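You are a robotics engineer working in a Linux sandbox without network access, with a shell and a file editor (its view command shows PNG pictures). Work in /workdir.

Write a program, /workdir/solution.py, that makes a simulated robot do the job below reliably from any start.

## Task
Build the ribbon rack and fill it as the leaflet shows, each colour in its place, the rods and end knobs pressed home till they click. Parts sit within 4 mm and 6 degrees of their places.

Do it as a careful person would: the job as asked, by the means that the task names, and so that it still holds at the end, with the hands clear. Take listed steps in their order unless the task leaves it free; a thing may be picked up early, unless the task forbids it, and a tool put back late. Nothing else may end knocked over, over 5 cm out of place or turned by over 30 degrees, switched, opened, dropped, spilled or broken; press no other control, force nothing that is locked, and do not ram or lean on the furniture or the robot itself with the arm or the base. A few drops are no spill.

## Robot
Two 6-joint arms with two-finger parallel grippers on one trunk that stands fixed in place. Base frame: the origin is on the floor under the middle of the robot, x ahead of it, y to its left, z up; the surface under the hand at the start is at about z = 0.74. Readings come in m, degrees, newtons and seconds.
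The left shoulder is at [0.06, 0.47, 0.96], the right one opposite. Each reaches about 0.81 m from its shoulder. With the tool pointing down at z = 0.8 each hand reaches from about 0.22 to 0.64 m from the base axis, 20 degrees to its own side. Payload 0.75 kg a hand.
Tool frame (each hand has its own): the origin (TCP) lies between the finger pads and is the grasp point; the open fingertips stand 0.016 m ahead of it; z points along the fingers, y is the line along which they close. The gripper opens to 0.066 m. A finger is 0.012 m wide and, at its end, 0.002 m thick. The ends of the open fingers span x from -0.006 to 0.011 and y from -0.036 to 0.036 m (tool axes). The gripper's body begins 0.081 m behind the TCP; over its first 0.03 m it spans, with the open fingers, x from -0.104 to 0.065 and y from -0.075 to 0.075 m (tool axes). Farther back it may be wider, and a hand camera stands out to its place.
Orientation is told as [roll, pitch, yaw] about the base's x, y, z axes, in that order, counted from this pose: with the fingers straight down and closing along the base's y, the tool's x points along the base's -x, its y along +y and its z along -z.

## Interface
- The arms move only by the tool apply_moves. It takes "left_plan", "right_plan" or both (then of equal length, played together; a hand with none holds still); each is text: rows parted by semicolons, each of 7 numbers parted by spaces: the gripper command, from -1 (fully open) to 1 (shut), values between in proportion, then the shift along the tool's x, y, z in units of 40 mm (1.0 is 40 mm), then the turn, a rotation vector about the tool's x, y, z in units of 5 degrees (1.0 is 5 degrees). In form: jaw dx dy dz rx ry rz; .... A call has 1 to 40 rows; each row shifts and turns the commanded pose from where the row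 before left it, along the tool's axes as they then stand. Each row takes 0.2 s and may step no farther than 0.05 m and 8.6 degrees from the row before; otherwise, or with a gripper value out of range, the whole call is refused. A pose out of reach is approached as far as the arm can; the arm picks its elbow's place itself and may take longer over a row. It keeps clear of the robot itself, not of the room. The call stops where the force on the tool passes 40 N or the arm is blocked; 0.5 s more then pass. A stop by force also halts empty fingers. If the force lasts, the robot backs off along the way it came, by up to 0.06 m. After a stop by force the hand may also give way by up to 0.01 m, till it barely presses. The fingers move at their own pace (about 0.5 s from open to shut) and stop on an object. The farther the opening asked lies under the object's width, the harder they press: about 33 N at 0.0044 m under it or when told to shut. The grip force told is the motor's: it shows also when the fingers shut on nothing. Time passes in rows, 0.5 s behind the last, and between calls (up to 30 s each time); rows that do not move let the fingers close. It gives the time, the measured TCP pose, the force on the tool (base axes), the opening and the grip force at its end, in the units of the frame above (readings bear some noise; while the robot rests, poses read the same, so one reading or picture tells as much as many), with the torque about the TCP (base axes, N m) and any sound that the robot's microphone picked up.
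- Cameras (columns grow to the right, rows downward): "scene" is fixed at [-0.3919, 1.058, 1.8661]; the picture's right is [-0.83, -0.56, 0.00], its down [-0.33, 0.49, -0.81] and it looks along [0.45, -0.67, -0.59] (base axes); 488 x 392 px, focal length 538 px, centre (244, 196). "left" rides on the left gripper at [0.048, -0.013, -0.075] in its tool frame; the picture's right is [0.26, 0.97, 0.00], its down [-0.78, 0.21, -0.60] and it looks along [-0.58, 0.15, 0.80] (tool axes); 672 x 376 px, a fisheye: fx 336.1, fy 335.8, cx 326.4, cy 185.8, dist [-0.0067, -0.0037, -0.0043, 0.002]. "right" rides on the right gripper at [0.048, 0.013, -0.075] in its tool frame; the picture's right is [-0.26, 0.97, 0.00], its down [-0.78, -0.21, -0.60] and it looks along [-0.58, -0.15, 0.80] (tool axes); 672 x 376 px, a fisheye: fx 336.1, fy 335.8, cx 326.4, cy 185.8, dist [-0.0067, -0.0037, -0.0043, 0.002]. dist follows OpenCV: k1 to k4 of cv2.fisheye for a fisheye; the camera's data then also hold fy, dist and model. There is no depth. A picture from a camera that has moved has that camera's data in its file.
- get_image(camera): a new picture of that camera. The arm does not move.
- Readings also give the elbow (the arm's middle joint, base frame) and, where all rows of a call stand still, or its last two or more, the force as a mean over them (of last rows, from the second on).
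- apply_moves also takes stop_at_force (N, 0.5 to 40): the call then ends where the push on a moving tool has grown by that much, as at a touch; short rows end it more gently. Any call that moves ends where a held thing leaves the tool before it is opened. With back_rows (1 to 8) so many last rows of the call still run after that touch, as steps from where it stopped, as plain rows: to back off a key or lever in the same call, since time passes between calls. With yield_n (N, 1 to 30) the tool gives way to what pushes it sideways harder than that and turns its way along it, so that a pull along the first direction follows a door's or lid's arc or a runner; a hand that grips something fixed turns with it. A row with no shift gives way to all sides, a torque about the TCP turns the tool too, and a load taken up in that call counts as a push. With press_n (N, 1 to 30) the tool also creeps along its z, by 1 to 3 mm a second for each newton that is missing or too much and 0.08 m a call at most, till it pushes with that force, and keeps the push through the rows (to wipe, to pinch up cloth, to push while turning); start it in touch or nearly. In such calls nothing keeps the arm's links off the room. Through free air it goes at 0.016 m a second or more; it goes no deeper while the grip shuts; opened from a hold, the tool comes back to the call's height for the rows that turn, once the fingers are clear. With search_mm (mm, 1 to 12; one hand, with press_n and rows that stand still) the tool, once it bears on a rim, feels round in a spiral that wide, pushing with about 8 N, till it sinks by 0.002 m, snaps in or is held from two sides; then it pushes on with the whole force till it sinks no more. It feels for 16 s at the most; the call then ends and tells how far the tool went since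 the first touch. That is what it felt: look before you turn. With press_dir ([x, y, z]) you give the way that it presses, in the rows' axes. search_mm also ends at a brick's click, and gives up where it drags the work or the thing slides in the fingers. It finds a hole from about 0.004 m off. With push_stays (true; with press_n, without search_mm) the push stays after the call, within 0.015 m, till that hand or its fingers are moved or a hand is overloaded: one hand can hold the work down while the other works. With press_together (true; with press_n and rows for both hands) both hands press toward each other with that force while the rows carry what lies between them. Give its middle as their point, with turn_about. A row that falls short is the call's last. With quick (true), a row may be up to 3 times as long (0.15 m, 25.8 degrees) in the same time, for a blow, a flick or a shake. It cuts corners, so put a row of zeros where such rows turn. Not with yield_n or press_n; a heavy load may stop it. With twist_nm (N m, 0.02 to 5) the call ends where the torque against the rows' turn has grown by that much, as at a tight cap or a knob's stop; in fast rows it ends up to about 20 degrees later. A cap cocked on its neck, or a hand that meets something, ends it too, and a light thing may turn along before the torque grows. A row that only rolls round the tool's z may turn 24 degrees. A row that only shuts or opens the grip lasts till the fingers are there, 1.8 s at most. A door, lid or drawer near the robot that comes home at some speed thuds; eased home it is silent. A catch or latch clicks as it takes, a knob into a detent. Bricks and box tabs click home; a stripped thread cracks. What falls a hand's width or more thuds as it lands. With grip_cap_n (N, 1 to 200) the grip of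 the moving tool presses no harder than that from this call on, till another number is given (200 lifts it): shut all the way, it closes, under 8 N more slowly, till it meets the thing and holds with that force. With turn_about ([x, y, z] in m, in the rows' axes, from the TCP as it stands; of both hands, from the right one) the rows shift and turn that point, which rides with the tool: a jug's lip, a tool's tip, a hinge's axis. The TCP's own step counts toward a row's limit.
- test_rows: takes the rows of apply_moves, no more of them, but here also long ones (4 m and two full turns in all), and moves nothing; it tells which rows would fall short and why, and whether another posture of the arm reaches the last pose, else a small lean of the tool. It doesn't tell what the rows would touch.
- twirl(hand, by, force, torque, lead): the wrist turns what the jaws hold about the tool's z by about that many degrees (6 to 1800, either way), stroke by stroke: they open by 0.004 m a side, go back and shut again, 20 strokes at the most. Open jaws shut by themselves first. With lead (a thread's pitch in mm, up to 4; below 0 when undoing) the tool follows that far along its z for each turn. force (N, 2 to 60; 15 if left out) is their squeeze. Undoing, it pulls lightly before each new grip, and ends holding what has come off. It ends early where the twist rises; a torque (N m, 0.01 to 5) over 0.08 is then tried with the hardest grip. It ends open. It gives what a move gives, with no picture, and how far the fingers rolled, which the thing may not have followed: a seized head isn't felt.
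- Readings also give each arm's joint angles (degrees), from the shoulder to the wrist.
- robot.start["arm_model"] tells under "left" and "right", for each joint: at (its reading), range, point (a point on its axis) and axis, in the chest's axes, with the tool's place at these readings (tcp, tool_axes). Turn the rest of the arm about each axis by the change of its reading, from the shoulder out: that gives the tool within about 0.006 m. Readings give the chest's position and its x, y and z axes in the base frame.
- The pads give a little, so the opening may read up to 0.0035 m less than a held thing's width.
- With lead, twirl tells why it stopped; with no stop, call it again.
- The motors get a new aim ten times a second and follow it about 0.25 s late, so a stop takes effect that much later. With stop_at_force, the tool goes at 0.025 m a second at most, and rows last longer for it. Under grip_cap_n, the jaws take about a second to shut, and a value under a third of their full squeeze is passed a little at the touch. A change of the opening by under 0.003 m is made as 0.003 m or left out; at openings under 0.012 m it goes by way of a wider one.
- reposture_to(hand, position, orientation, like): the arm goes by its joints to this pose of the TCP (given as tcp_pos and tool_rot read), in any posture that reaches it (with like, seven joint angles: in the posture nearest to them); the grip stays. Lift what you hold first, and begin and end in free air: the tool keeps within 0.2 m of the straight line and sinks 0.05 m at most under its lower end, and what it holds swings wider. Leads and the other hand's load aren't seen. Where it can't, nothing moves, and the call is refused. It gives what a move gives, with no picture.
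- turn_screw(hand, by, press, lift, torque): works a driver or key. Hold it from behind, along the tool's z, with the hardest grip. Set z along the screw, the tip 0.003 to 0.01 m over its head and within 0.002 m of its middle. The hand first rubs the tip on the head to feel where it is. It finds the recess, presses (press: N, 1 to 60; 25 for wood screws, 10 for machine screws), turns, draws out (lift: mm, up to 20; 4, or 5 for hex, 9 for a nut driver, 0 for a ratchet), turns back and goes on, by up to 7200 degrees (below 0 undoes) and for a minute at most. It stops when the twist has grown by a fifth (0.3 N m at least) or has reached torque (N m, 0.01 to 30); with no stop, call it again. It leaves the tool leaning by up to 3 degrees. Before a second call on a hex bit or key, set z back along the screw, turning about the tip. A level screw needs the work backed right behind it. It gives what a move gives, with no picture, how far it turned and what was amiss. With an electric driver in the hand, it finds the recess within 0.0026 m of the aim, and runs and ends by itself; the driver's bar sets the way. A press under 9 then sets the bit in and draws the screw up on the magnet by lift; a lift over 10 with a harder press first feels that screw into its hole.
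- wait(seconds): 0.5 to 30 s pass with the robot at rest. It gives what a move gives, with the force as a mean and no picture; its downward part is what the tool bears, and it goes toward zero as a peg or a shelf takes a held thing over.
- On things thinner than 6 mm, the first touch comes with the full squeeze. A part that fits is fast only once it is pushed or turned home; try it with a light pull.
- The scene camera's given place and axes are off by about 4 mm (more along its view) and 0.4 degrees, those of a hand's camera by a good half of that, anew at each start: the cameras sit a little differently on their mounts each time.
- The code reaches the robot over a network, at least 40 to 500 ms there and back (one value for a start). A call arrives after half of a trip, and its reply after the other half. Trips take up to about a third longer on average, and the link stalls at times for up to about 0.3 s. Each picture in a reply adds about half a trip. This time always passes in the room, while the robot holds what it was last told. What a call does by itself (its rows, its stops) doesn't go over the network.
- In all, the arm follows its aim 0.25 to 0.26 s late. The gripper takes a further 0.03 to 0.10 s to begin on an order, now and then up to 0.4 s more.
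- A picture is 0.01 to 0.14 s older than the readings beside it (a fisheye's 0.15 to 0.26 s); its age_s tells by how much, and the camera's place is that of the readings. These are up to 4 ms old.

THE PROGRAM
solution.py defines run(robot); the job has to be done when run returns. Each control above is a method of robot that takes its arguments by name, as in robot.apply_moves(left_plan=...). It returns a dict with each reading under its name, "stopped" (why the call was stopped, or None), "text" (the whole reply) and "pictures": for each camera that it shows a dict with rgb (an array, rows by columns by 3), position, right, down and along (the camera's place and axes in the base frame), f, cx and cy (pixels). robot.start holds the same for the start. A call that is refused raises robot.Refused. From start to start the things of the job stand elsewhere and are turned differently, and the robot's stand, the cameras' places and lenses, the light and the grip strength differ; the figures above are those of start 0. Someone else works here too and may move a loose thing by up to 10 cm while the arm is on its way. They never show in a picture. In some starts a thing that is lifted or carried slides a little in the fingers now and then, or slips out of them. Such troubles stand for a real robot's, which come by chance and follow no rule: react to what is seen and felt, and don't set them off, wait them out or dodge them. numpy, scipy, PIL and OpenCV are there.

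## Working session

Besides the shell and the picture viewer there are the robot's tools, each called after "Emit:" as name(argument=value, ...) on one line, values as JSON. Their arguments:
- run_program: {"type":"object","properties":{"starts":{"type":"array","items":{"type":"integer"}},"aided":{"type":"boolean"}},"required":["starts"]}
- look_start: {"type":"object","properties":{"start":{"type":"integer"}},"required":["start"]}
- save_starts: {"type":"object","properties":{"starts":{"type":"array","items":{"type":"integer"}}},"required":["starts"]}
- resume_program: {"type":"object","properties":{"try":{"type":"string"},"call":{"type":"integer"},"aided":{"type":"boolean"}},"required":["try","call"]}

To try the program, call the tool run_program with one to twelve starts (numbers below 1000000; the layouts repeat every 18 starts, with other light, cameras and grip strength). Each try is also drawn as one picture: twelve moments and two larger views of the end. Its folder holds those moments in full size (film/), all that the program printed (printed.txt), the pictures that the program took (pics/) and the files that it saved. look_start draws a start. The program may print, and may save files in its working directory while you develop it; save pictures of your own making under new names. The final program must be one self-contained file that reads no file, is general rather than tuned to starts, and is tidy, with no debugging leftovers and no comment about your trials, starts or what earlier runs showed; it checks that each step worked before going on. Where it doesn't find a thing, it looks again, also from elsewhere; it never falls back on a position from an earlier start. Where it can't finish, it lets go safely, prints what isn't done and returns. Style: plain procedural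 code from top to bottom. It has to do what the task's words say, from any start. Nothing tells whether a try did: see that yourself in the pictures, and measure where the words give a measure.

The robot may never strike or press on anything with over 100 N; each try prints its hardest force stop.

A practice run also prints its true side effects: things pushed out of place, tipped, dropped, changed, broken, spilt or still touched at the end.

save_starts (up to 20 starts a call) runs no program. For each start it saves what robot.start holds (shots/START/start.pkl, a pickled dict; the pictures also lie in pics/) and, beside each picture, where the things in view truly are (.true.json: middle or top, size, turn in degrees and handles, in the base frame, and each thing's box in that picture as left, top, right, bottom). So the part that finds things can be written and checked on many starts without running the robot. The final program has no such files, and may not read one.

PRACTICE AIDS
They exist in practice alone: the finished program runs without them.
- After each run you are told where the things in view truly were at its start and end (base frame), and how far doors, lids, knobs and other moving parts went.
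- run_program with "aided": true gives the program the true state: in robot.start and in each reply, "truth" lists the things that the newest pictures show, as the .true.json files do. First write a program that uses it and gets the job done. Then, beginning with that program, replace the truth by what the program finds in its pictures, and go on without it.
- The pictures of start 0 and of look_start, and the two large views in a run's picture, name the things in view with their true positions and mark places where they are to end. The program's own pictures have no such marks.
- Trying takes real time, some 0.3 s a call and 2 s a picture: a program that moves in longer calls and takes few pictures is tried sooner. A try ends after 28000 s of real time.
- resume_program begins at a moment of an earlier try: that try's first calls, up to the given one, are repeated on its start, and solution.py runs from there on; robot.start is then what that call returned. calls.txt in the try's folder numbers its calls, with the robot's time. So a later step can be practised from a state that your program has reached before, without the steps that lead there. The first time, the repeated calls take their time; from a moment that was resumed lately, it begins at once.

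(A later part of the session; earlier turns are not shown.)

```bash
cd /workdir/w; cat p9_*.py; cat harness.py
```

```text
# ---------------------------------------------------------------- picking parts up

places = {}      # for each part, in the leaflet's order: what it goes on, its pose there, the way in, how many mm it goes in


def list_places():
    places.clear()
    places["upright"] = "base", shift(SLOT_X, SLOT_Y, 0.5), -Z, TENON
    for rod, (x, z) in zip(RODS, ROD_HOLES):
        places[rod] = "upright", shift(x, -UPRIGHT_HALF, z), Y, PEG
    for rod, end, colours in zip(RODS, ROD_ENDS, LEAFLET):
        for k, colour in enumerate(colours):
            name = next(name for name in SPOOLS if things[name]["shape"]["colour"] == colour and name not in places)
            face = COLLAR + 2 + SPOOL_WIDTH * k
            places[name] = rod, shift(0, -face - SPOOL_WIDTH / 2, 0), Y, end - face
    for rod, end, knob in zip(RODS, ROD_ENDS, KNOBS):
        places[knob] = rod, shift(0, TIP - end - KNOB_HALF, 0), Y, TIP
    places["bar"] = "base", shift(BAR_X, BAR_Y, BAR_SHOULDER), -Z, BAR_FOOT - BAR_SHOULDER


def place_of(name, out=0, aside=(0, 0, 0)):
    """A part's place in the room, some mm out along its way in."""
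    parent, seat, way, _ = places[name]
    return where(parent) @ seat @ shift(*(aside - way * out))


def short_by(name):
    """How many mm a part still has to go in."""
    return -(inverse(place_of(name)) @ where(name))[:3, 3] @ places[name][2] / MM


def aim_at(hand, name, out, aside=(0, 0, 0)):
    return place_of(name, out, aside) @ on(name, hand)


def check_hold(hand, name, also=()):
    """Looks how a part lies in the fingers."""
    unsettle(name, 1.5, 1.5)
    view = look(hand, [name, *also])
    if not seen(view, name, 0.6, 8):
        raise Trouble(f"the {name} does not lie in the fingers as it did")
    return view


def let_go(hand, back=50):
    arms[hand]["weight"] = 0
    grip(hand, min(OPEN, arms[hand]["gap"] + 0.012), 2)
    move(hand, where(hand) @ shift(0, 0, -back), 15)


def close_in(hand, name, way, counted):
    """From before a grasp: looks, moves in, shuts the fingers and lets the part ride on the hand."""
    G, planned = way["grasp"], where(name)
    for back in (24, 0):
        unsettle(root(name), 1.5, 0.5)
        view = look(hand, [name])
        distance, angle = apart(planned, where(name))
        if not seen(view, name, 0.6, 8) or distance > 0.015 or angle > 15:
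            raise Trouble(f"the {name} is not where it was")
        move(hand, where(name) @ G @ shift(0, 0, -back), 20 if back else 10)
    grip(hand, 0, 4)
    if abs(arms[hand]["gap"] - way["width"] + MM) > 3 * MM:
        grip(hand, way["opening"])
        move(hand, where(hand) @ shift(0, 0, -50), 15)
        raise Trouble(f"the {name} is not between the fingers")
    unsettle(root(name), 1.5, 0.5)
    off = to_twist(on(hand, name) @ G) * [1, 0, 1, 0, 1, 0]
    A = adjoint(counted)
    put(name, hand, from_twist(off) @ inverse(counted), A @ spread([1, 0.15, 1], [0.4, 1.5, 0.4]) @ A.T)
    arms[hand]["weight"] = 2.5 * (name == "upright")


def fetch(name, hands):
    """Gets a part into one of these hands, held so that it can be put in its place. Gives that hand."""
    for hand, way, counted, meet in plan_carry(name, place_of(name), hands):
        other, before = OTHER[hand], way["grasp"] @ shift(0, 0, -65)
        log("step", hand, name, "merit", round(way["merit"], 2), "G", tw(way["grasp"]).round(), "q", joints_for(hand, (where(name) if meet is None else meet) @ way["grasp"]).round())
        if things[name]["parent"] == hand:
            put(name, hand, inverse(counted), adjoint(counted) @ spread(1, 1) @ adjoint(counted).T)
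            continue
        if meet is None:
            clear_way(hand, where(name) @ way["grasp"])
            travel({hand: where(name) @ before}, {hand: way["opening"]})
            close_in(hand, name, way, counted)
            move(hand, raised(hand, where(hand), where(hand)[2, 3] + 0.04), 12)
        else:
            travel({hand: meet @ before}, {hand: way["opening"]})
            travel({other: meet @ on(name, other)})
            check_hold(other, name)
            close_in(hand, name, way, counted)
            let_go(other)
    return hand if hand in hands else fetch(name, hands)


# ---------------------------------------------------------------- putting parts in

NUDGES = [(0, 0), (0, 0), (0, 1.5), (1.5, 0), (0, -1.5), (-1.5, 0)]


def look_at_rack(hand):
    view = look(hand, ["base"])
    if agreement(view["marks"], "base")[1] < 0.65:
        raise Trouble("the rack is not where it was")
    return view


def brace_at(off):
    return where("upright") @ shift(0, off, 0) @ world["brace"]


def steady(name):
    """Sets the left hand's shut fingertips behind the upright, in line with a part's place."""
    present = world["brace"] if "brace" in world and apart(where("left"), brace_at(0))[0] < 0.01 else np.eye(4)
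    parent, seat = places[name][:2]
    spot = (seat if parent == "upright" else places[parent][1])[:3, 3]
    world["brace"] = plan_brace(spot, aim_at("right", name, 0), present)
    log("   brace", tw(world["brace"]).round())
    if not np.allclose(present, world["brace"]):
        travel({"left": brace_at(30)}, {"left": 0})
        for off in (7, 1):
            unsettle("base", 1.5, 0.5)
            look_at_rack("left")
            move("left", brace_at(off), 10, free=off > 1)


def watch(hand, name, both=True):
    """Looks at a held part and at the rack, with one hand or both."""
    unsettle("base", 1, 0.3)
    if name != "upright":
        loosen("upright", spread([0.3, 0.3, 0.1], [0.4, 0.1, 0.2]))
    if both:
        unsettle(name, 1, 1)
        look(OTHER[hand], ["base"] + [name] * (places[name][0] == "base"))
    if agreement(check_hold(hand, name, ["base"])["marks"], "base")[1] < 0.65:
        raise Trouble("the rack is not where it was")


def line_up(hand, name, out, aside):
    for _ in range(4):
        move(hand, aim_at(hand, name, out, aside), 10)
        watch(hand, name, name not in SPOOLS)
        distance, angle = apart(where(hand), aim_at(hand, name, out, aside))
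        if distance < 3.5 * MM and angle < 2.5:
            return
    raise Trouble(f"the {name} does not line up with its place")


def enter(hand, name):
    """Brings a held part past the rim at which it could catch. Gives the nudge with which it went in."""
    _, _, way, depth = places[name]
    rim = depth - TIP * (name in SPOOLS)
    for u, v in NUDGES:
        aside = u * X + v * np.cross(X, way)
        line_up(hand, name, depth + 7, aside)
        move(hand, aim_at(hand, name, rim - 8, aside), 3, free=False)
        if short_by(name) < rim - 4:
            watch(hand, name, places[name][0] == "base")
        log("   entered", name, round(rim - short_by(name), 1), tw(inverse(place_of(name)) @ where(name)).round(1))
        if short_by(name) < rim - 4:
            return aside
        back_out(hand, name)
    raise Trouble(f"the {name} catches at its place")


def back_out(hand, name):
    way = place_of(name)[:3, :3] @ places[name][2]
    move(hand, moved(where(hand), -way * (places[name][3] + 9 - short_by(name)) * MM), 5, free=False)


def press(name):
    """Presses a rod or a knob home, harder and harder, against the left hand."""
    axis = where("upright")[:3, 1]
    try:
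        for force in range(6, 32, 4):
            if world["snapped"]:
                break
            push_with("left", -axis * force, apply(where("left"), [0.004, 0, 0.0157]))
            push_with("right", axis * force, where(name)[:3, 3])
            drive({"left": [brace_at(0)], "right": [aim_at("right", name, 0)]}, free=False)
            log("   push", force, "short", round(short_by(name), 1))
    finally:
        for hand in HANDS:
            push_with(hand)
        drive({"left": [brace_at(1)], "right": [where("right")]}, free=False)
    if not world["snapped"]:
        raise Trouble(f"the {name} has not clicked")


def approach(hand, name):
    """Brings a held part before its place, with the other hand watching or steadying the rack."""
    parent, seat, _, depth = places[name]
    if parent == "base":
        other, tools = OTHER[hand], [aim_at(hand, name, out) for out in (0, depth + 35, depth + 90)]
        spot = apply(where("base"), seat[:3, 3] * [1, 1, 0])
        if arm_gap(hand, where(hand), gaze(spot, 0.25, heading(where("base")) + 75 * SIDE[other], 55)) < 0.22:
            clear_way(hand, tools[2])
            travel({hand: tools[2]})
        travel({other: plan_gaze(other, spot, 0.25, heading(where("base")) + 75 * SIDE[other], 55, tools)}, {other: OPEN})
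        look_at_rack(other)
    else:
        steady(name)
    travel({hand: aim_at(hand, name, depth + 35)})
    watch(hand, name, parent == "base")


def insert(name):
    """Takes a part to its place, puts it in and lets go."""
    parent, seat, _, depth = places[name]
    hand = fetch(name, HANDS if parent == "base" else ["right"])
    mark("held " + name)
    approach(hand, name)
    world["snapped"] = False
    try:
        aside = enter(hand, name)
        if name in RODS + KNOBS:
            press(name)
        else:
            move(hand, aim_at(hand, name, -2.5 * (parent == "base"), aside), 8 if name in SPOOLS else 4, free=False)
            log("   seated", name, tw(inverse(place_of(name)) @ where(name)).round(1))
            if short_by(name) > 3:
                raise Trouble(f"the {name} stops short of its place")
    except Trouble:
        if held_by(hand) and short_by(name) < depth + 5:
            back_out(hand, name)
        raise
    put(name, parent, seat @ shift(0, 0, -1.8 * (name in SPOOLS)), spread(0.4, 0.4) if name in RODS + KNOBS else spread(1, 1))
    let_go(hand)
    unsettle("base", 1.5, 0.5)
    view = look_at_rack(hand)
    log("   placed", name, "%d/%.2f" % support(view["marks"].get(name, NO_MARKS)), tw(inverse(place_of(name)) @ where(name)).round(1), "base", tw(where("base")).round(1))
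    if not seen(view, name, 0.6, 8) or not in_place(name):
        raise Trouble(f"the {name} is not seen in its place")


def in_place(name):
    """Whether a part lies in its place, as far as is known."""
    T = inverse(place_of(name)) @ where(name)
    tilt = np.arccos(min(1, abs(T[1, 1]))) / DEG
    return not lost(name) and root(name) == "base" and np.linalg.norm(T[:3, 3]) < 4.5 * MM and tilt < 6


def install(name):
    for attempt in range(6):
        try:
            if attempt:
                for hand in HANDS:
                    make_room(hand)
                locate("base")
                if things[name]["parent"] not in HANDS:
                    locate(name)
            if not in_place(name):
                insert(name)
            mark("done " + name)
            return
        except Trouble as trouble:
            print(f"{name}: {trouble}")
            log("TROUBLE", name, trouble)
    raise Trouble(f"the {name} would not go in")


# ---------------------------------------------------------------- the job

def put_down(hand):
    """Sets what a hand holds on a free spot of the table."""
    around, points = obstacles(hand), hand_points(hand, arms[hand]["gap"], True)
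    poses = [tool_pose((x, -y * SIDE[hand], 0), 0, 15) for x in np.arange(-0.1, 0.11, 0.05) + world["middle"][0]
             for y in np.arange(0.1, 0.7, 0.05)]
    poses = [moved(T, Z * (TABLE + 2 * MM - apply(T, points)[:, 2].min())) for T in poses]
    T = max(poses, key=lambda T: min(clearance(apply(T, points), around, 0.05, 0), ease(hand, T) / 200))
    clear_way(hand, T)
    travel({hand: moved(T, Z * 0.03)})
    move(hand, T, 6, free=False)
    hand_over(held_by(hand), None)
    let_go(hand)


def inspect():
    """Looks at the rack from both sides. Gives the parts that are not in their places."""
    counts = {name: np.zeros(2) for name in places}
    for hand, azimuth in (("right", 50), ("left", -40)):
        make_room(OTHER[hand])
        travel({hand: plan_gaze(hand, apply(where("base"), [0, 0.02, 0.05]), 0.3, azimuth, 45)}, {hand: OPEN})
        unsettle("base", 1.5, 0.5)
        for name, marks in look_at_rack(hand)["marks"].items():
            points, share = support(marks)
            counts[name] = counts.get(name, 0) + np.array([points, points * share])
    log("   inspect", {name: counts[name].round() for name in places})
    return [name for name in places if not in_place(name) or counts[name][1] < 0.4 * counts[name][0] - 4]


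def build():
    survey()
    list_places()
    mark("surveyed")
    place_base()
    mark("based")
    for name in places:
        install(name)


def run(robot):
    start_arms(robot)
    add_parts()
    job()


def job():
    try:
        build()
        wrong = inspect()
    except (Trouble, world["robot"].Refused) as trouble:
        print(f"Given up: {trouble}.")
        log("GIVEN UP", trouble)
        wrong = [name for name in places if not in_place(name)] or ["the rack"]
    for hand in HANDS:
        try:
            if held_by(hand):
                put_down(hand)
            make_room(hand)
        except Trouble as trouble:
            print(f"{hand} hand: {trouble}")
    print("Not done: " + ", ".join(wrong) if wrong else "The rack is built and filled.")


# ---------------------------------------------------------------- dev harness
import pickle, time, traceback, base64, zlib
np.set_printoptions(precision=2, suppress=True, linewidth=200)
LOG, TXT = [], open('log.txt', 'w')
def log(*a): print(*a, file=TXT, flush=True)
def tw(T): return to_twist(T) * np.r_[[1e3] * 3, [1 / DEG] * 3]
def wtw(A, B):
    "B relative to A, in room axes"
    return np.r_[(B[:3, 3] - A[:3, 3]) * 1e3, rotation_vector(B[:3, :3] @ A[:3, :3].T) / DEG]
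def sup(view): return ' '.join(f"{n.replace('finger','f').replace('spool ','s').replace(' ','').replace('left','').replace('right','')}:{c:.0f}/{s:.2f}" for n,m in view['marks'].items() for c,s in [support(m)] if 'finger' not in n or s<0.85)
def dump():
    return pickle.dumps(({n: {k: v for k, v in t.items() if k != 'shape'} | {'colour': t['shape'] and t['shape']['colour']} for n, t in things.items()}, arms, {k: v for k, v in world.items() if k not in ('robot', 'reply')}))
def undump(b):
    T, A, W = pickle.loads(b)
    new = np.concatenate([np.r_[things[n]['at']] for n in T] + [np.r_[arms[h]['at']] for h in A]); old = np.concatenate([np.r_[t.pop('at')] for t in list(T.values()) + list(A.values())])
    C = np.zeros_like(world['cov']); C[np.ix_(new, new)] = W['cov'][np.ix_(old, old)]; W['cov'] = C
    for n, t in T.items():
        c = t.pop('colour'); things[n].update(t)
        if c: things[n]['shape']['colour'] = c
    for h in A: arms[h].update(A[h])
    world.update(W)
class Rec:
    def __init__(s, robot): s.robot = robot; s.start = robot.start; s.Refused = robot.Refused; s.n = CALL0; s.p = 0
    def __getattr__(s, name):
        def f(**kw):
            r = getattr(s.robot, name)(**kw); s.n += 1
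            if name == 'get_image':
                p = dict(r['pictures'][kw['camera']]); cv2.imwrite(f'v{s.n:04d}.png', p.pop('rgb')[:, :, ::-1])
                LOG.append(dict(n=s.n, name=name, hand=kw['camera'], picture=p, truth=r.get('truth')))
            else:
                LOG.append(dict(n=s.n, name=name, kw=kw, reply={k: v for k, v in r.items() if k != 'pictures'}, aim={h: arms[h]['aim'] for h in HANDS}, ways={h: arms[h]['ways'] for h in HANDS}))
                snd = [l for l in r['text'].split('\n') if 'sound' in l.lower() or 'hear' in l.lower()]
                if snd or r['stopped']: log('  #%d' % s.n, 'STOP' if r['stopped'] else '', r['stopped'] or '', *snd)
            return r
        return f
CALL0 = 0
_make_view, _follow, _drive, _try_poses = make_view, follow, drive, try_poses
def make_view(hand, picture):
    v = _make_view(hand, picture); v['log'] = LOG[-1]; v['log']['state'] = zlib.compress(dump(), 1) if KEEP else None; return v
KEEP = True
def follow(view, names):
    _follow(view, names); view['log']['marks'] = view['marks']; view['log']['names'] = list(names); log('  #%d' % view['log']['n'], view['hand'][0], 'see', sup(view))
def try_poses(view, name, candidates, cov):
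    r = _try_poses(view, name, candidates, cov); view['log']['marks'] = view['marks']; log('  #%d' % view['log']['n'], view['hand'][0], 'see try', name, len(candidates), tw(where(name)).round(), sup(view)); return r
def drive(paths, *a, **k):
    _drive(paths, *a, **k); r = world['reply']
    for h, p in paths.items():
        log('  #%d' % world['robot'].n, h[0], 't%.0f' % r['clock'], 'n%d' % len(p), 'at', (where(h)[:3, 3] * 1e3).round(0), 'err', wtw(p[-1], where(h)).round(1) if p else '', 'F', r[h + '_wrist_force'], 'gap %.1f' % (r[h + '_finger_gap'] * 1e3), 'g', r[h + '_grip_force'])
def mark(tag):
    n = world['robot'].n; log('==', tag, 'call', n); open(f'state{n}.pkl', 'wb').write(dump())
def run(robot):
    t = time.time(); robot = Rec(robot)
    try:
        start_arms(robot); add_parts()
        if STATE: undump(zlib.decompress(base64.b64decode(STATE))); take_reply(robot.start)
        main()
    except Exception:
        log(traceback.format_exc()); print(traceback.format_exc()[-600:])
    finally:
        mark('end'); pickle.dump(LOG, open('log.pkl', 'wb')); print('calls', robot.n, 'real %.0f' % (time.time() - t))
```

```bash
cd /workdir; sed -n '/== surveyed/,$p' runs/024_start16/log.txt | cut -c1-200 | head -50; cat w/sh.py w/off.py w/build.py w/ed.py; cat w/x12.py w/x11.py w/full.py
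```

```text
== surveyed call 17
found {'base': array([ 401., -150.,  768.,    0.,    0., -174.]), 'bar': array([297., 125., 780.,   1.,   1.,   3.]), 'mat': array([402., 255., 740.,  -0.,   0.,   3.]), 'tray': array([ 401., -454.,  
   slide right 48 of 48 [ 17.  97.   0.   0. 180.   0.]
  #18 l t35 n9 at [ 300.  362. 1032.] err [ 0.4  1.8  2.3 -0.1 -0.1  0.1] F [4.8, -2.9, 1.8] gap 65.9 g 0.1
  #19 r t41 n24 at [ 395. -247.  840.] err [ 0.9  1.2  0.3  0.1  0.2 -0.2] F [-5.2, -2.3, 1.5] gap 32.9 g 0.0
  #20 r see tray:24/1.00 base:218/0.95 bar:15/0.87 knob3:8/0.62 s3:6/1.00 s5:76/0.99 s6:35/0.89
  #21 r t44 n4 at [ 393. -249.  796.] err [-0.6 -0.1  0.5 -0.2  0.2  0.1] F [0.5, 1.0, 1.8] gap 32.9 g 0.1
  #22 r see tray:31/1.00 base:216/0.94 bar:5/0.56 s5:56/0.98
  #23 r t46 n5 at [ 393. -248.  766.] err [-0.7 -0.8 -1.9 -0.   0.3  0. ] F [1.1, -0.1, 1.8] gap 32.9 g 0.0
  #24 r t48 n0 at [ 393. -248.  766.] err  F [1.1, 2.9, 7.1] gap 25.7 g 32.8
  #25 r t50 n5 at [ 348. -243.  763.] err [-2.6 -0.1 -2.7 -0.1  0.2  1.6] F [7.4, 1.5, -4.2] gap 25.7 g 32.5
  #26 r see tray:31/1.00 base:172/0.94 s1:7/0.86
   drag [ 17.7  97.1  -4.7  -0.4 179.1   1. ] short [-4.5  0.4 -0.1  0.5 -0.3 -1.3] base [ 370.3 -146.   768.    -0.6   -0.7  177.6] T [0.29, -0.07, 0.01] gap 25.7
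  #27 r t54 n11 at [ 314. -224.  763.] err [ 0.7  0.1 -0.5  0.2 -0.1 -1.4] F [2.6, 3.3, -5.2] gap 28.9 g 33.2
  #28 r see f1:73/0.85 tray:18/1.00 base:189/0.23
  #29 STOP stopped in row 1 (right hand): the force on the tool passed its limit at 40 N (the readings are from after the stop); the commanded pose is now the measured one
  #30 r t61 n16 at [ 266. -261. 1016.] err [ 0.7  0.7  4.8  0.7 -0.7 -0.2] F [0.6, -0.4, -4.4] gap 65.9 g 0.0
  #31 r see mat:22/0.55 tray:57/0.96 base:166/0.98 rod1:24/0.96 rod2:19/0.79 s5:30/0.90 s6:36/0.94 s7:36/0.89 s8:24/0.83 s9:23/1.00 s10:29/0.90 s11:28/0.86 s12:27/0.93
  #32 r t64 n4 at [ 246. -168.  973.] err [ 0.3  1.3  1.9  0.1 -0.  -0.1] F [-2.3, -4.7, -2.1] gap 65.9 g 0.0
  #33 r see mat:14/1.00 tray:74/0.99 base:187/0.94 bar:51/0.91 s1:44/0.95 s2:33/0.88 s3:30/0.83 s4:10/0.80 s5:36/0.89 s6:33/0.85 s7:28/0.75 s8:24/0.96 s10:4/0.75 s11:14/0.79 s12:18/0.89
   slide right 42 of 42 [ 15.  97.   0.   0. 165.   0.]
  #34 r t72 n20 at [ 329. -219.  839.] err [ 0.3 -1.1 -0.5 -0.3 -0.1 -0.1] F [-4.6, -2.9, 1.2] gap 32.9 g 0.1
  #35 r see tray:26/1.00 base:174/0.83 knob1:13/1.00 knob2:13/0.92 knob3:18/0.83 s1:19/1.00
  #36 r t77 n16 at [ 261. -247. 1011.] err [-0.9  0.1 -0.9 -0.1  0.1  0.1] F [3.5, 3.5, 0.5] gap 65.9 g 0.1
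  #37 r see mat:21/0.62 tray:57/0.96 base:168/0.93 up:25/0.96 rod1:24/0.92 rod2:25/0.92 rod3:12/0.83 s5:37/0.89 s6:36/0.94 s7:35/0.91 s8:18/0.89 s9:23/1.00 s10:29/0.86 s11:28/0.96 s12:29/0.86
  #38 r t80 n5 at [ 245. -172.  969.] err [-0.  -3.  -1.8  0.2 -0.1 -0.1] F [-2.1, -4.6, -1.6] gap 65.9 g 0.0
  #39 r see mat:13/1.00 tray:72/0.99 base:192/0.94 bar:48/0.90 s1:44/0.98 s2:34/0.88 s3:30/0.73 s4:10/0.90 s5:37/0.89 s6:33/0.91 s7:28/0.79 s8:24/1.00 s11:11/0.82 s12:18/0.89
   slide right 42 of 42 [ 15.  97.   0.   0. 165.   0.]
  #40 r t87 n20 at [ 328. -217.  840.] err [ 0.1  0.8  0.3  0.  -0.3  0. ] F [-3.8, -3.6, 1.3] gap 32.9 g 0.1
  #41 r see tray:26/0.96 base:184/0.86 knob1:13/1.00 knob2:13/0.92 knob3:18/0.83 s1:16/0.94
  #42 r t92 n16 at [ 263. -247. 1012.] err [ 0.7  0.3 -0.1  0.  -0.   0.3] F [4.0, 4.1, 1.6] gap 65.9 g 0.2
  #43 r see mat:22/0.55 tray:57/0.98 base:170/0.97 up:24/1.00 rod1:24/0.96 rod2:25/0.96 rod3:12/0.83 s5:37/0.89 s6:36/0.86 s7:33/0.88 s8:18/0.83 s9:23/1.00 s10:29/0.90 s11:28/1.00 s12:29/0.83
  #44 r t95 n5 at [ 244. -170.  972.] err [-1.  -1.1  1.   0.1 -0.2 -0.1] F [-2.0, -4.6, -0.6] gap 65.9 g 0.1
  #45 r see mat:14/1.00 tray:72/0.97 base:189/0.94 bar:51/0.84 s1:44/0.95 s2:33/0.85 s3:30/0.83 s4:10/0.80 s5:36/0.89 s6:33/0.88 s7:29/0.72 s8:24/0.96 s11:14/0.79 s12:18/0.83
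   slide right 42 of 42 [ 15.  97.   0.   0. 165.   0.]
  #46 r t103 n20 at [ 328. -218.  840.] err [ 0.5 -0.1 -0.3  0.1 -0.  -0.1] F [-4.3, -2.5, 1.7] gap 32.9 g 0.1
  #47 r see tray:26/1.00 base:181/0.86 knob1:13/1.00 knob2:13/0.92 knob3:18/0.78 s1:17/1.00
  #48 r t108 n16 at [ 263. -249. 1011.] err [ 0.6 -1.9 -0.7 -0.3 -0.2  0.1] F [3.3, 3.0, 0.3] gap 65.9 g 0.0
  #49 r see mat:22/0.59 tray:57/0.96 base:170/0.96 up:23/1.00 rod1:24/0.88 rod2:25/0.92 rod3:9/0.78 s5:36/0.97 s6:36/0.92 s7:33/0.88 s8:18/0.72 s9:23/1.00 s10:29/0.79 s11:28/0.93 s12:29/0.83
  #50 r t111 n5 at [ 244. -169.  971.] err [-1.4  0.2  0.2  0.   0.   0.2] F [-1.8, -4.7, -0.9] gap 65.9 g 0.0
  #51 r see mat:14/1.00 tray:72/1.00 base:190/0.92 bar:49/0.90 s1:44/1.00 s2:33/0.79 s3:30/0.80 s4:10/0.90 s5:36/0.89 s6:33/0.94 s7:28/0.75 s8:24/0.92 s11:14/0.93 s12:18/0.78
   slide right 42 of 42 [ 15.  97.   0.   0. 165.   0.]
  #52 r t118 n20 at [ 327. -217.  840.] err [-0.4  0.3  0.5  0.1 -0.1 -0. ] F [-3.8, -2.4, 2.0] gap 32.9 g 0.1
  #53 r see tray:26/1.00 base:179/0.89 knob1:13/1.00 knob2:13/0.92 knob3:18/0.67 s1:15/1.00
  #54 r t121 n4 at [ 333. -220.  794.] err [-1.4 -1.1 -0.9 -0.2  0.1  0.2] F [1.0, 0.4, 1.3] gap 32.9 g 0.0
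  #55 r see tray:35/1.00 base:191/0.79 knob1:8/0.88 knob2:9/1.00 knob3:14/0.71 s1:15/0.87
  #56 r t127 n16 at [ 262. -247. 1013.] err [ 0.7 -0.7  0.6  0.1  0.1 -0.2] F [4.0, 3.1, 0.9] gap 65.9 g 0.1
  #57 r see mat:22/0.55 tray:57/0.98 base:170/0.97 up:24/1.00 rod1:24/0.88 rod2:25/0.92 rod3:12/0.83 s5:37/0.92 s6:36/0.94 s7:35/0.86 s8:18/0.72 s9:23/0.96 s10:29/0.93 s11:28/0.86 s12:29/0.79
  #58 r t130 n5 at [ 243. -168.  970.] err [-1.9  0.8 -1.2  0.1  0.2 -0.1] F [-1.8, -4.5, -0.7] gap 65.9 g 0.0
  #59 r see mat:14/1.00 tray:72/0.97 base:192/0.95 bar:48/0.88 s1:44/0.98 s2:33/0.76 s3:29/0.86 s4:10/0.80 s5:36/0.89 s6:33/0.91 s7:28/0.79 s8:24/0.96 s11:11/0.82 s12:18/0.83
"""sh.py RUN cols scale call.. : overlays of a run's pictures -> a.png"""
import sys,glob,pickle,cv2,numpy as np
from mont import mont
run=glob.glob(f'/workdir/runs/{sys.argv[1]}*')[0]; L={e['n']:e for e in pickle.load(open(run+'/log.pkl','rb'))}
sc=float(sys.argv[3]); ims=[]
for a in sys.argv[4:]:
    n=int(a.rstrip('p')); e=L[n]; im=cv2.resize(cv2.imread(f'{run}/v{n:04d}.png'),None,fx=sc,fy=sc,interpolation=cv2.INTER_CUBIC)
    if not a.endswith('p'):
      for m in e.get('marks',{}).values():
        for u0,u1,k,g in m: cv2.circle(im,(int((u0+.5)*sc*8-4),int((u1+.5)*sc*8-4)),8,((0,255,0) if k!=1 else (255,255,0)) if g else ((0,0,255) if k!=1 else (255,0,255)),-1,cv2.LINE_AA,3)
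    if e['hand']!='scene': im=cv2.rotate(im,cv2.ROTATE_180)
    cv2.putText(im,f"{n} {e['hand']}",(5,18),0,0.6,(0,255,255),1); ims.append(im)
mont(ims,'/workdir/w/a.png',int(sys.argv[2]),1)
import sys,pickle,time,os; os.environ['OPENBLAS_NUM_THREADS']='1'; sys.path.insert(0,'/workdir/w')
from mont import mont
import glob
exec(compile(''.join(open(f).read() for f in sorted(glob.glob('/workdir/w/p[1-9]_*.py'))),'core','exec'))
np.set_printoptions(precision=2,suppress=True,linewidth=170)
def overlay(view,sc=2,text=''):
    im=cv2.resize(np.clip(view['image'][:,:,::-1],0,255).astype(np.uint8),None,fx=sc,fy=sc,interpolation=cv2.INTER_CUBIC)
    for m in view['marks'].values():
        for u0,u1,k,g in m:
            cv2.circle(im,(int((u0+.5)*sc*8-4),int((u1+.5)*sc*8-4)),9,((0,255,0) if k!=1 else (255,255,0)) if g else ((0,0,255) if k!=1 else (255,0,255)),-1,cv2.LINE_AA,3)
    im=cv2.rotate(im,cv2.ROTATE_180); cv2.putText(im,text,(5,18),0,0.6,(0,255,255),1); return im
def sup(view): return ' '.join(f"{n.replace('finger','f').replace('spool ','s').replace(' ','')}:{c:.0f}/{s:.2f}" for n,m in view['marks'].items() for c,s in [support(m)])
class Geo:
    """collects edge residuals and solves for offsets of faces"""
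    def __init__(s): s.rows=[]; s.cols={}
    def add(s,v,width=6):
        names=[n for n in v['marks'] if seen(v,n)]
        if not names: return
        e=visible_edges(v,names); eye=v['hand']+' eye'
        off,sc=edge_candidates(v,e,names,np.full(len(e['kind']),float(width)))
        sl=edge_slopes(v,e,[on(eye,n) for n in names])[1][:,:3]*MM
        for i in range(len(sc)):
            n=names[e['thing'][i]]
            if 'finger' in n or sc[i,0]<0.3 or sc[i,1]>0.7*sc[i,0]: continue
            E=things[n]['shape']['edges']; p=e['local'][i]; d=np.linalg.norm(E[:,:3]-p,axis=1); k=d.argmin(); p=p/MM; kind=n.split()[0]; row={}
            def radial():
                if kind=='bar': c=np.array([0,np.sign(p[1])*50,p[2]])
                elif kind=='upright': c=min([np.array([x,p[1],z]) for x,z in ROD_HOLES],key=lambda c:np.linalg.norm(c-p))
                elif kind=='base': c=np.array([BAR_X,BAR_Y+np.sign(p[1]-BAR_Y)*BAR_LEGS,0])
                else: c=np.array([0,p[1],0])
                return c,unit(p-c),np.linalg.norm(p-c)
            if d[k]<1e-7: faces=[E[k,6:9],E[k,9:12]]
            else: faces=[None]
            for j,f in enumerate(faces):
                c,u,r=radial()
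                if f is None or (j==1 and abs(abs(f@u)-1)<1e-4 and r<30 and (kind in('rod','knob','spool') or r<6)):
                    row[kind,'r',round(r,1)]=sl[i]@u
                    if kind in('upright','base'):
                        for a in ((0,2) if kind=='upright' else (0,1)): row[kind,'hole%.0f,%.0f'%(c[0],c[1]),'xyz'[a]]=sl[i][a]
                else:
                    g=f*np.sign(f[abs(f).argmax()]); row[kind,str(g.round(1)+0),round(g@p,1)]=sl[i]@g
            s.rows.append((row,off[i,0]))
    def solve(s,only=None):
        keys=sorted({k for r,_ in s.rows for k in r},key=str); ix={k:i for i,k in enumerate(keys)}
        A=np.zeros((len(s.rows),len(keys))); b=np.array([o for _,o in s.rows])
        for i,(r,_) in enumerate(s.rows):
            for k,x in r.items(): A[i,ix[k]]=x
        x=np.zeros(len(keys))
        for c in (5,3,2,1,.6,.6):
            w=1/(1+((b-A@x)/c)**2)**2; H=A.T@(A*w[:,None])+np.eye(len(keys))*0.3; x=np.linalg.solve(H,A.T@(w*b))
        sd=np.sqrt(np.diag(np.linalg.inv(H))); last=None
        for k,d,e in zip(keys,x,sd):
            if e<0.6 and (not only or k[0] in only):
                if k[0]!=last: print('\n'+k[0],end=': '); last=k[0]
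                print(k[1],k[2],'%+.2f'%d,end=' | ')
        print()
import zlib,types
def undump(b):
    T, A, W = pickle.loads(b)
    new = np.concatenate([np.r_[things[n]['at']] for n in T] + [np.r_[arms[h]['at']] for h in A]); old = np.concatenate([np.r_[t.pop('at')] for t in list(T.values()) + list(A.values())])
    C = np.zeros_like(world['cov']); C[np.ix_(new, new)] = W['cov'][np.ix_(old, old)]; W['cov'] = C
    for n, t in T.items():
        c = t.pop('colour'); things[n].update(t)
        if c and things[n]['shape']: things[n]['shape']['colour'] = c
    for h in A: arms[h].update(A[h])
    world.update(W)
def log(*a): print(*a)
def mark(t): pass
def state(rn,n):
    run=glob.glob(f'/workdir/runs/{rn}*')[0]
    start_filter(pickle.load(open('/workdir/shots/7/start.pkl','rb'))); add_parts(); undump(open(f'{run}/state{n}.pkl','rb').read()); list_places()
_logs={}
def runlog(rn):
    run=glob.glob(f'/workdir/runs/{rn}*')[0]
    if run not in _logs: _logs[run]={e['n']:e for e in pickle.load(open(run+'/log.pkl','rb'))}
    return run,_logs[run]
def load(rn,n):
    "the filter as it was at picture n of a run, and the view"
    run,L=runlog(rn); e=L[n]
    start_filter(pickle.load(open('/workdir/shots/7/start.pkl','rb'))); add_parts(); undump(zlib.decompress(e['state']))
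    p=dict(e['picture']); p['rgb']=cv2.imread(f'{run}/v{n:04d}.png')[:,:,::-1]
    return make_view(e['hand'],p)
def tw(T): return to_twist(T) * np.r_[[1e3] * 3, [1 / DEG] * 3]
"""build.py EXP [RUN CALL]: dev build of solution.py"""
import sys,glob,base64,zlib
s=''.join(open(f).read() for f in sorted(glob.glob('/workdir/w/p[1-9]_*.py')))+open('/workdir/w/harness.py').read()
st='None'
if len(sys.argv)>2:
    run=glob.glob(f'/workdir/runs/{sys.argv[2]}*')[0]
    st=repr(base64.b64encode(zlib.compress(open(f'{run}/state{sys.argv[3]}.pkl','rb').read())))+f'\nCALL0 = {sys.argv[3]}'
s+=f'STATE = {st}\n'+open(f'/workdir/w/{sys.argv[1]}.py').read()
compile(s,'s','exec'); open('/workdir/solution.py','w').write(s)
def sub(f,a,b,n=1):
    s=open(f).read(); assert s.count(a)>=1,(f,a); assert n==0 or s.count(a)==1,('many',f,a); open(f,'w').write(s.replace(a,b))
def between(f,a,b,new):
    s=open(f).read(); i=s.index(a); j=s.index(b,i) if b else len(s); open(f,'w').write(s[:i]+new+s[j:])
def main():
    survey(); list_places(); mark("surveyed")
    log("found", {n: tw(where(n)).round() for n in ("base", "bar", "mat", "tray")}, [things[n]["shape"]["colour"] for n in SPOOLS])
    place_base(); mark("based")
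    log("base", tw(where("base")).round(), rack_ease(where("base")))
    print("base", tw(where("base")).round(), "bar", tw(where("bar")).round())
def main():
    list_places()
    for name in list(places):
        if not in_place(name): install(name)
    for hand in HANDS: make_room(hand)
def main():
    job()
```

```bash
cd /workdir; sed -n '/== surveyed/,$p' runs/024_start2/log.txt | cut -c1-200 | head -60; ls runs/024_start16 runs/024_start16/film | head -40
```

```text
== surveyed call 17
found {'base': array([ 445.,  -14.,  768.,    0.,    0., -171.]), 'bar': array([ 309.,  311.,  751., -136.,    6.,  115.]), 'mat': array([474., 369., 740.,   0.,  -0.,  -0.]), 'tray': array([ 449., -3
   slide right 37 of 47 [ 15.  97.   0.   0. 165.   0.]
  #18 l t29 n7 at [ 299.  359. 1029.] err [-1.  -0.6 -1.  -0.1 -0.2  0.1] F [0.6, -0.7, -4.4] gap 66.0 g 0.1
  #19 r t34 n23 at [ 445. -113.  840.] err [-0.4 -0.9 -0.4 -0.1  0.1 -0.2] F [-2.9, -3.6, 1.7] gap 33.0 g 0.0
  #20 r see mat:15/0.87 tray:32/1.00 base:178/0.90 bar:14/0.51 s2:6/1.00 s3:30/0.90 s5:74/0.97 s6:24/0.96
  #21 r t36 n3 at [ 453. -111.  793.] err [ 0.  -0.6 -1.9 -0.1  0.  -0.2] F [-7.2, -5.4, 1.1] gap 33.0 g 0.1
  #22 r see mat:7/0.71 tray:28/1.00 base:198/0.75 bar:10/0.80 s5:35/0.91
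  #23 r t40 n5 at [ 445. -113.  768.] err [-0.5 -1.9 -0.6 -0.2  0.2 -0.4] F [1.9, 1.5, 1.6] gap 33.0 g 0.1
  #24 r t41 n0 at [ 445. -112.  767.] err  F [5.7, 4.3, 9.3] gap 25.6 g 29.0
  #25 r t43 n7 at [ 420. -149.  766.] err [-1.4 -2.7 -1.2 -0.2  0.5  0.7] F [7.9, 10.8, -3.6] gap 25.6 g 29.0
  #26 r see f1:72/0.82 tray:33/1.00 base:147/0.87 s2:1/0.00 s5:81/0.95
   drag [ 18.2  96.8  -1.5   0.1 164.3   0.5] short [-0.9 -3.5  0.2  0.4 -0.  -0.4] base [ 428.9  -50.7  767.7    0.     0.6 -175.3] T [-0.15, 0.05, 0.04] gap 25.6
  #27 r t47 n11 at [ 379. -132.  765.] err [ 0.2 -1.2 -1.4 -0.5  0.4 -1.6] F [5.4, 4.6, -4.8] gap 28.6 g 28.7
  #28 r see tray:42/1.00 base:170/0.97 knob2:8/1.00 knob3:12/1.00
   drag [ 20.9  97.1  -0.9  17.5 163.7  -0.4] short [-14.1   4.7   0.5   0.5   0.4 -10.6] base [416.5 -40.  767.6   0.4  -0.8 170. ] T [-0.22, 0.12, 0.58] gap 28.6
  #29 r t52 n15 at [ 346. -103.  765.] err [ 0.5 -2.7 -2.3 -0.4  0.6 -1.5] F [2.5, 5.7, -9.0] gap 33.9 g 28.7
  #30 r see mat:9/0.78 base:198/0.87
   drag [ 27.2  97.3  -0.6  33.8 161.8  -0.6] short [-8.5  3.4  0.6  0.8  0.6 -9.7] base [424.6 -39.4 767.5   0.3  -1.3 144.3] T [-0.38, 0.46, 0.85] gap 33.9
  #31 r t57 n14 at [328. -54. 767.] err [-0.6 -0.2 -0.7 -0.2  0.3 -0.5] F [-4.1, -4.4, 1.6] gap 34.5 g 28.7
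  #32 r see mat:13/1.00 base:201/0.88 bar:25/0.60 up:10/1.00 rod3:11/0.55 knob1:7/1.00 knob2:13/1.00 knob3:17/0.94
   drag [ 27.6  97.    1.1  36.2 162.    0.6] short [-0.8 -0.5  0.3  0.8  0.5 -1. ] base [428.8 -46.5 767.7  -0.   -1.1 110.6] T [-0.09, 0.2, 0.74] gap 34.5
  #33 r t60 n11 at [334. -10. 768.] err [-1.6  0.3 -1.  -0.4 -0.2  0.3] F [-3.3, -2.6, -0.2] gap 35.5 g 28.7
  #34 r see mat:19/0.79 base:208/0.88 up:6/0.83 rod1:16/0.32 rod2:30/0.76 rod3:28/0.96 knob2:7/0.71 knob3:19/0.84
   drag [ 29.2  97.    2.3  39.5 162.1   0.8] short [-2.5 -0.3  0.3  0.8  0.3 -2.3] base [429.4 -44.6 767.7  -0.4  -0.9  87. ] T [-0.16, -0.13, 0.75] gap 35.5
  #35 r t64 n11 at [359.  28. 772.] err [-1.4  1.   1.7 -0.  -0.   0.5] F [-3.6, -7.4, 0.0] gap 39.6 g 28.3
  #36 r see mat:19/0.89 base:227/0.92 bar:10/0.68 rod1:23/0.96
   drag [ 35.1  97.2   6.3  48.4 159.8   1.3] short [-5.5  2.1  0.4  0.9 -0.1 -6.4] base [433.6 -42.9 767.7  -0.9  -0.4  66.2] T [0.21, 0.13, 1.04] gap 39.6
  #37 r t68 n13 at [405.  51. 773.] err [ 1.8 -1.5 -1.4 -0.3 -0.  -0.2] F [-4.9, -11.0, -2.5] gap 37.9 g 28.6
  #38 r see base:223/0.93 knob2:13/0.69 knob3:28/0.89
   drag [ 35.7  96.9   6.8  45.7 161.    2.5] short [ 2.5  1.2  0.4  0.9 -0.   2.1] base [428.1 -49.5 767.6  -0.9  -0.2  32.7] T [0.23, 0.0, 0.98] gap 37.9
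  #39 r t69 n4 at [418.  52. 774.] err [-3.4 -3.6 -1.2 -0.1 -0.5  2. ] F [1.4, 1.2, 0.6] gap 35.2 g 28.6
  #40 r see base:216/0.95 rod3:11/1.00 knob3:31/0.61 s5:8/1.00
   drag [ 35.5  96.4   7.3  40.3 162.3   4.3] short [6.7 1.1 0.4 0.9 0.1 1.9] base [423.8 -50.7 767.6  -0.9  -0.3  22.9] T [-0.37, 0.24, 0.73] gap 35.2
  #41 r t71 n1 at [417.  51. 773.] err [-2.1 -0.7 -0.3  0.3 -0.6  2.5] F [9.8, 16.0, 0.0] gap 34.3 g 7.9
  #42 r t74 n6 at [397.  38. 775.] err [ -9.3 -10.1 -41.9  -3.    1.5   2.8] F [15.8, 28.4, -11.8] gap 34.5 g 8.2
  #43 r see base:213/0.92 s5:12/1.00
   slide left 8 of 8 [ 15.  97.   0.   0. 165.   0.]
  #44 STOP stopped in row 3 (right hand): the force on the tool passed its limit at 40 N (the readings are from after the stop); the commanded pose is now the measured one
  #45 r t80 n11 at [ 303. -187. 1021.] err [-2.2 -1.6  9.4  2.2 -1.1 -0.4] F [3.3, 4.6, 1.3] gap 66.0 g 0.0
  #46 r see mat:25/0.64 tray:63/0.97 base:168/0.99 up:23/0.96 rod1:22/0.95 rod2:25/0.96 rod3:13/0.92 s5:29/0.93 s6:36/0.86 s7:36/0.92 s8:34/0.91 s9:22/1.00 s10:23/0.87 s11:28/0.82 s12:28/0.89
  #47 r t82 n4 at [ 286. -110.  970.] err [ 1.8 -0.8 -0.6 -0.1 -0.2 -0. ] F [-1.6, -3.9, 0.1] gap 66.0 g 0.2
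  #48 r see tray:76/0.99 base:167/0.99 bar:41/0.80 s1:47/0.98 s2:42/0.95 s3:31/0.94 s4:27/1.00 s5:34/0.91 s6:38/0.89 s7:32/0.97 s8:26/0.96 s11:6/0.67 s12:17/0.88
   slide left 8 of 8 [ 15.  97.   0.   0. 165.   0.]
  #49 r t86 n7 at [ 299. -360. 1030.] err [-0.9  0.1 -0.2  0.2  0.   0.1] F [3.3, 2.5, 0.1] gap 66.0 g 0.0
  #50 l t90 n11 at [382.  25. 846.] err [ 3.6 -2.3  5.6 -0.4 -0.5 -0.1] F [-4.4, 7.3, 0.4] gap 33.0 g 0.0
  #51 l see mat:39/0.92 base:136/0.98 bar:56/0.66 rod1:35/0.94 rod2:8/0.88
  #52 l t92 n4 at [372.  25. 794.] err [-0.4  0.7 -0.8  0.1  0.   0.2] F [1.5, -0.9, 1.1] gap 33.0 g 0.0
  #53 l see mat:12/0.92 base:155/1.00 bar:18/0.82 rod1:37/0.83 rod2:14/0.79
  #54 l t94 n5 at [377.  30. 767.] err [-1.6  1.4 -1.4  0.2  0.3 -0.1] F [0.1, -0.3, 1.6] gap 33.0 g 0.1
  #55 l t96 n0 at [378.  29. 766.] err  F [0.1, -2.2, 10.3] gap 25.6 g 28.9
  #56 l t99 n9 at [407.  44. 766.] err [-3.1 -0.6 -0.4  0.5  0.2 -1.7] F [3.6, -6.6, -5.4] gap 29.1 g 29.1
  #57 l see base:130/0.98 knob1:10/1.00 knob2:21/0.76 knob3:13/1.00
   drag [ 18.2  96.7  -1.4  18.7 164.8  -0.8] short [-10.3   2.7   0.    0.6   0.4 -11. ] base [413.4 -54.4 768.1  -0.6  -0.4  14.5] T [0.18, 0.15, 0.47] gap 29.1
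  #58 l t102 n10 at [431.  44. 766.] err [-3.5 -0.6 -0.4  0.4  0.1 -1.1] F [-6.9, 6.7, 4.1] gap 33.4 g 29.0
  #59 l see base:141/0.97 rod1:13/0.92 rod2:16/0.88 knob3:10/0.80
   drag [ 19.8  96.3  -0.7  33.3 163.3  -1.2] short [-9.3  4.   0.3  0.6  0.4 -8.8] base [408.7 -51.2 767.8  -0.7  -0.4  -1.2] T [0.28, 0.05, 0.89] gap 33.4
  #60 l t105 n1 at [431.  44. 766.] err [ 0.6 -0.5  0.2 -0.1  0.   0.1] F [1.6, -1.6, -0.6] gap 33.4 g 0.7
  #61 l t107 n6 at [421.  48. 811.] err [-0.3 -0.1  0.5 -0.   0.1  0.2] F [5.4, -7.1, -2.7] gap 33.1 g 0.1
  #62 l see mat:8/1.00 base:178/0.98 rod1:19/0.93 rod2:44/0.89 rod3:17/0.82 knob3:42/0.81
runs/024_start16:
calls.txt
film
film.png
log.pkl
log.txt
pics
printed.txt
solution.py
state17.pkl
state79.pkl
v0002.png
v0003.png
v0005.png
v0006.png
v0008.png
v0009.png
v0011.png
v0013.png
v0015.png
v0017.png
v0020.png
v0022.png
v0026.png
v0028.png
v0031.png
v0033.png
v0035.png
v0037.png
v0039.png
v0041.png
v0043.png
v0045.png
v0047.png
v0049.png
v0051.png
v0053.png
v0055.png
v0057.png
v0059.png
```

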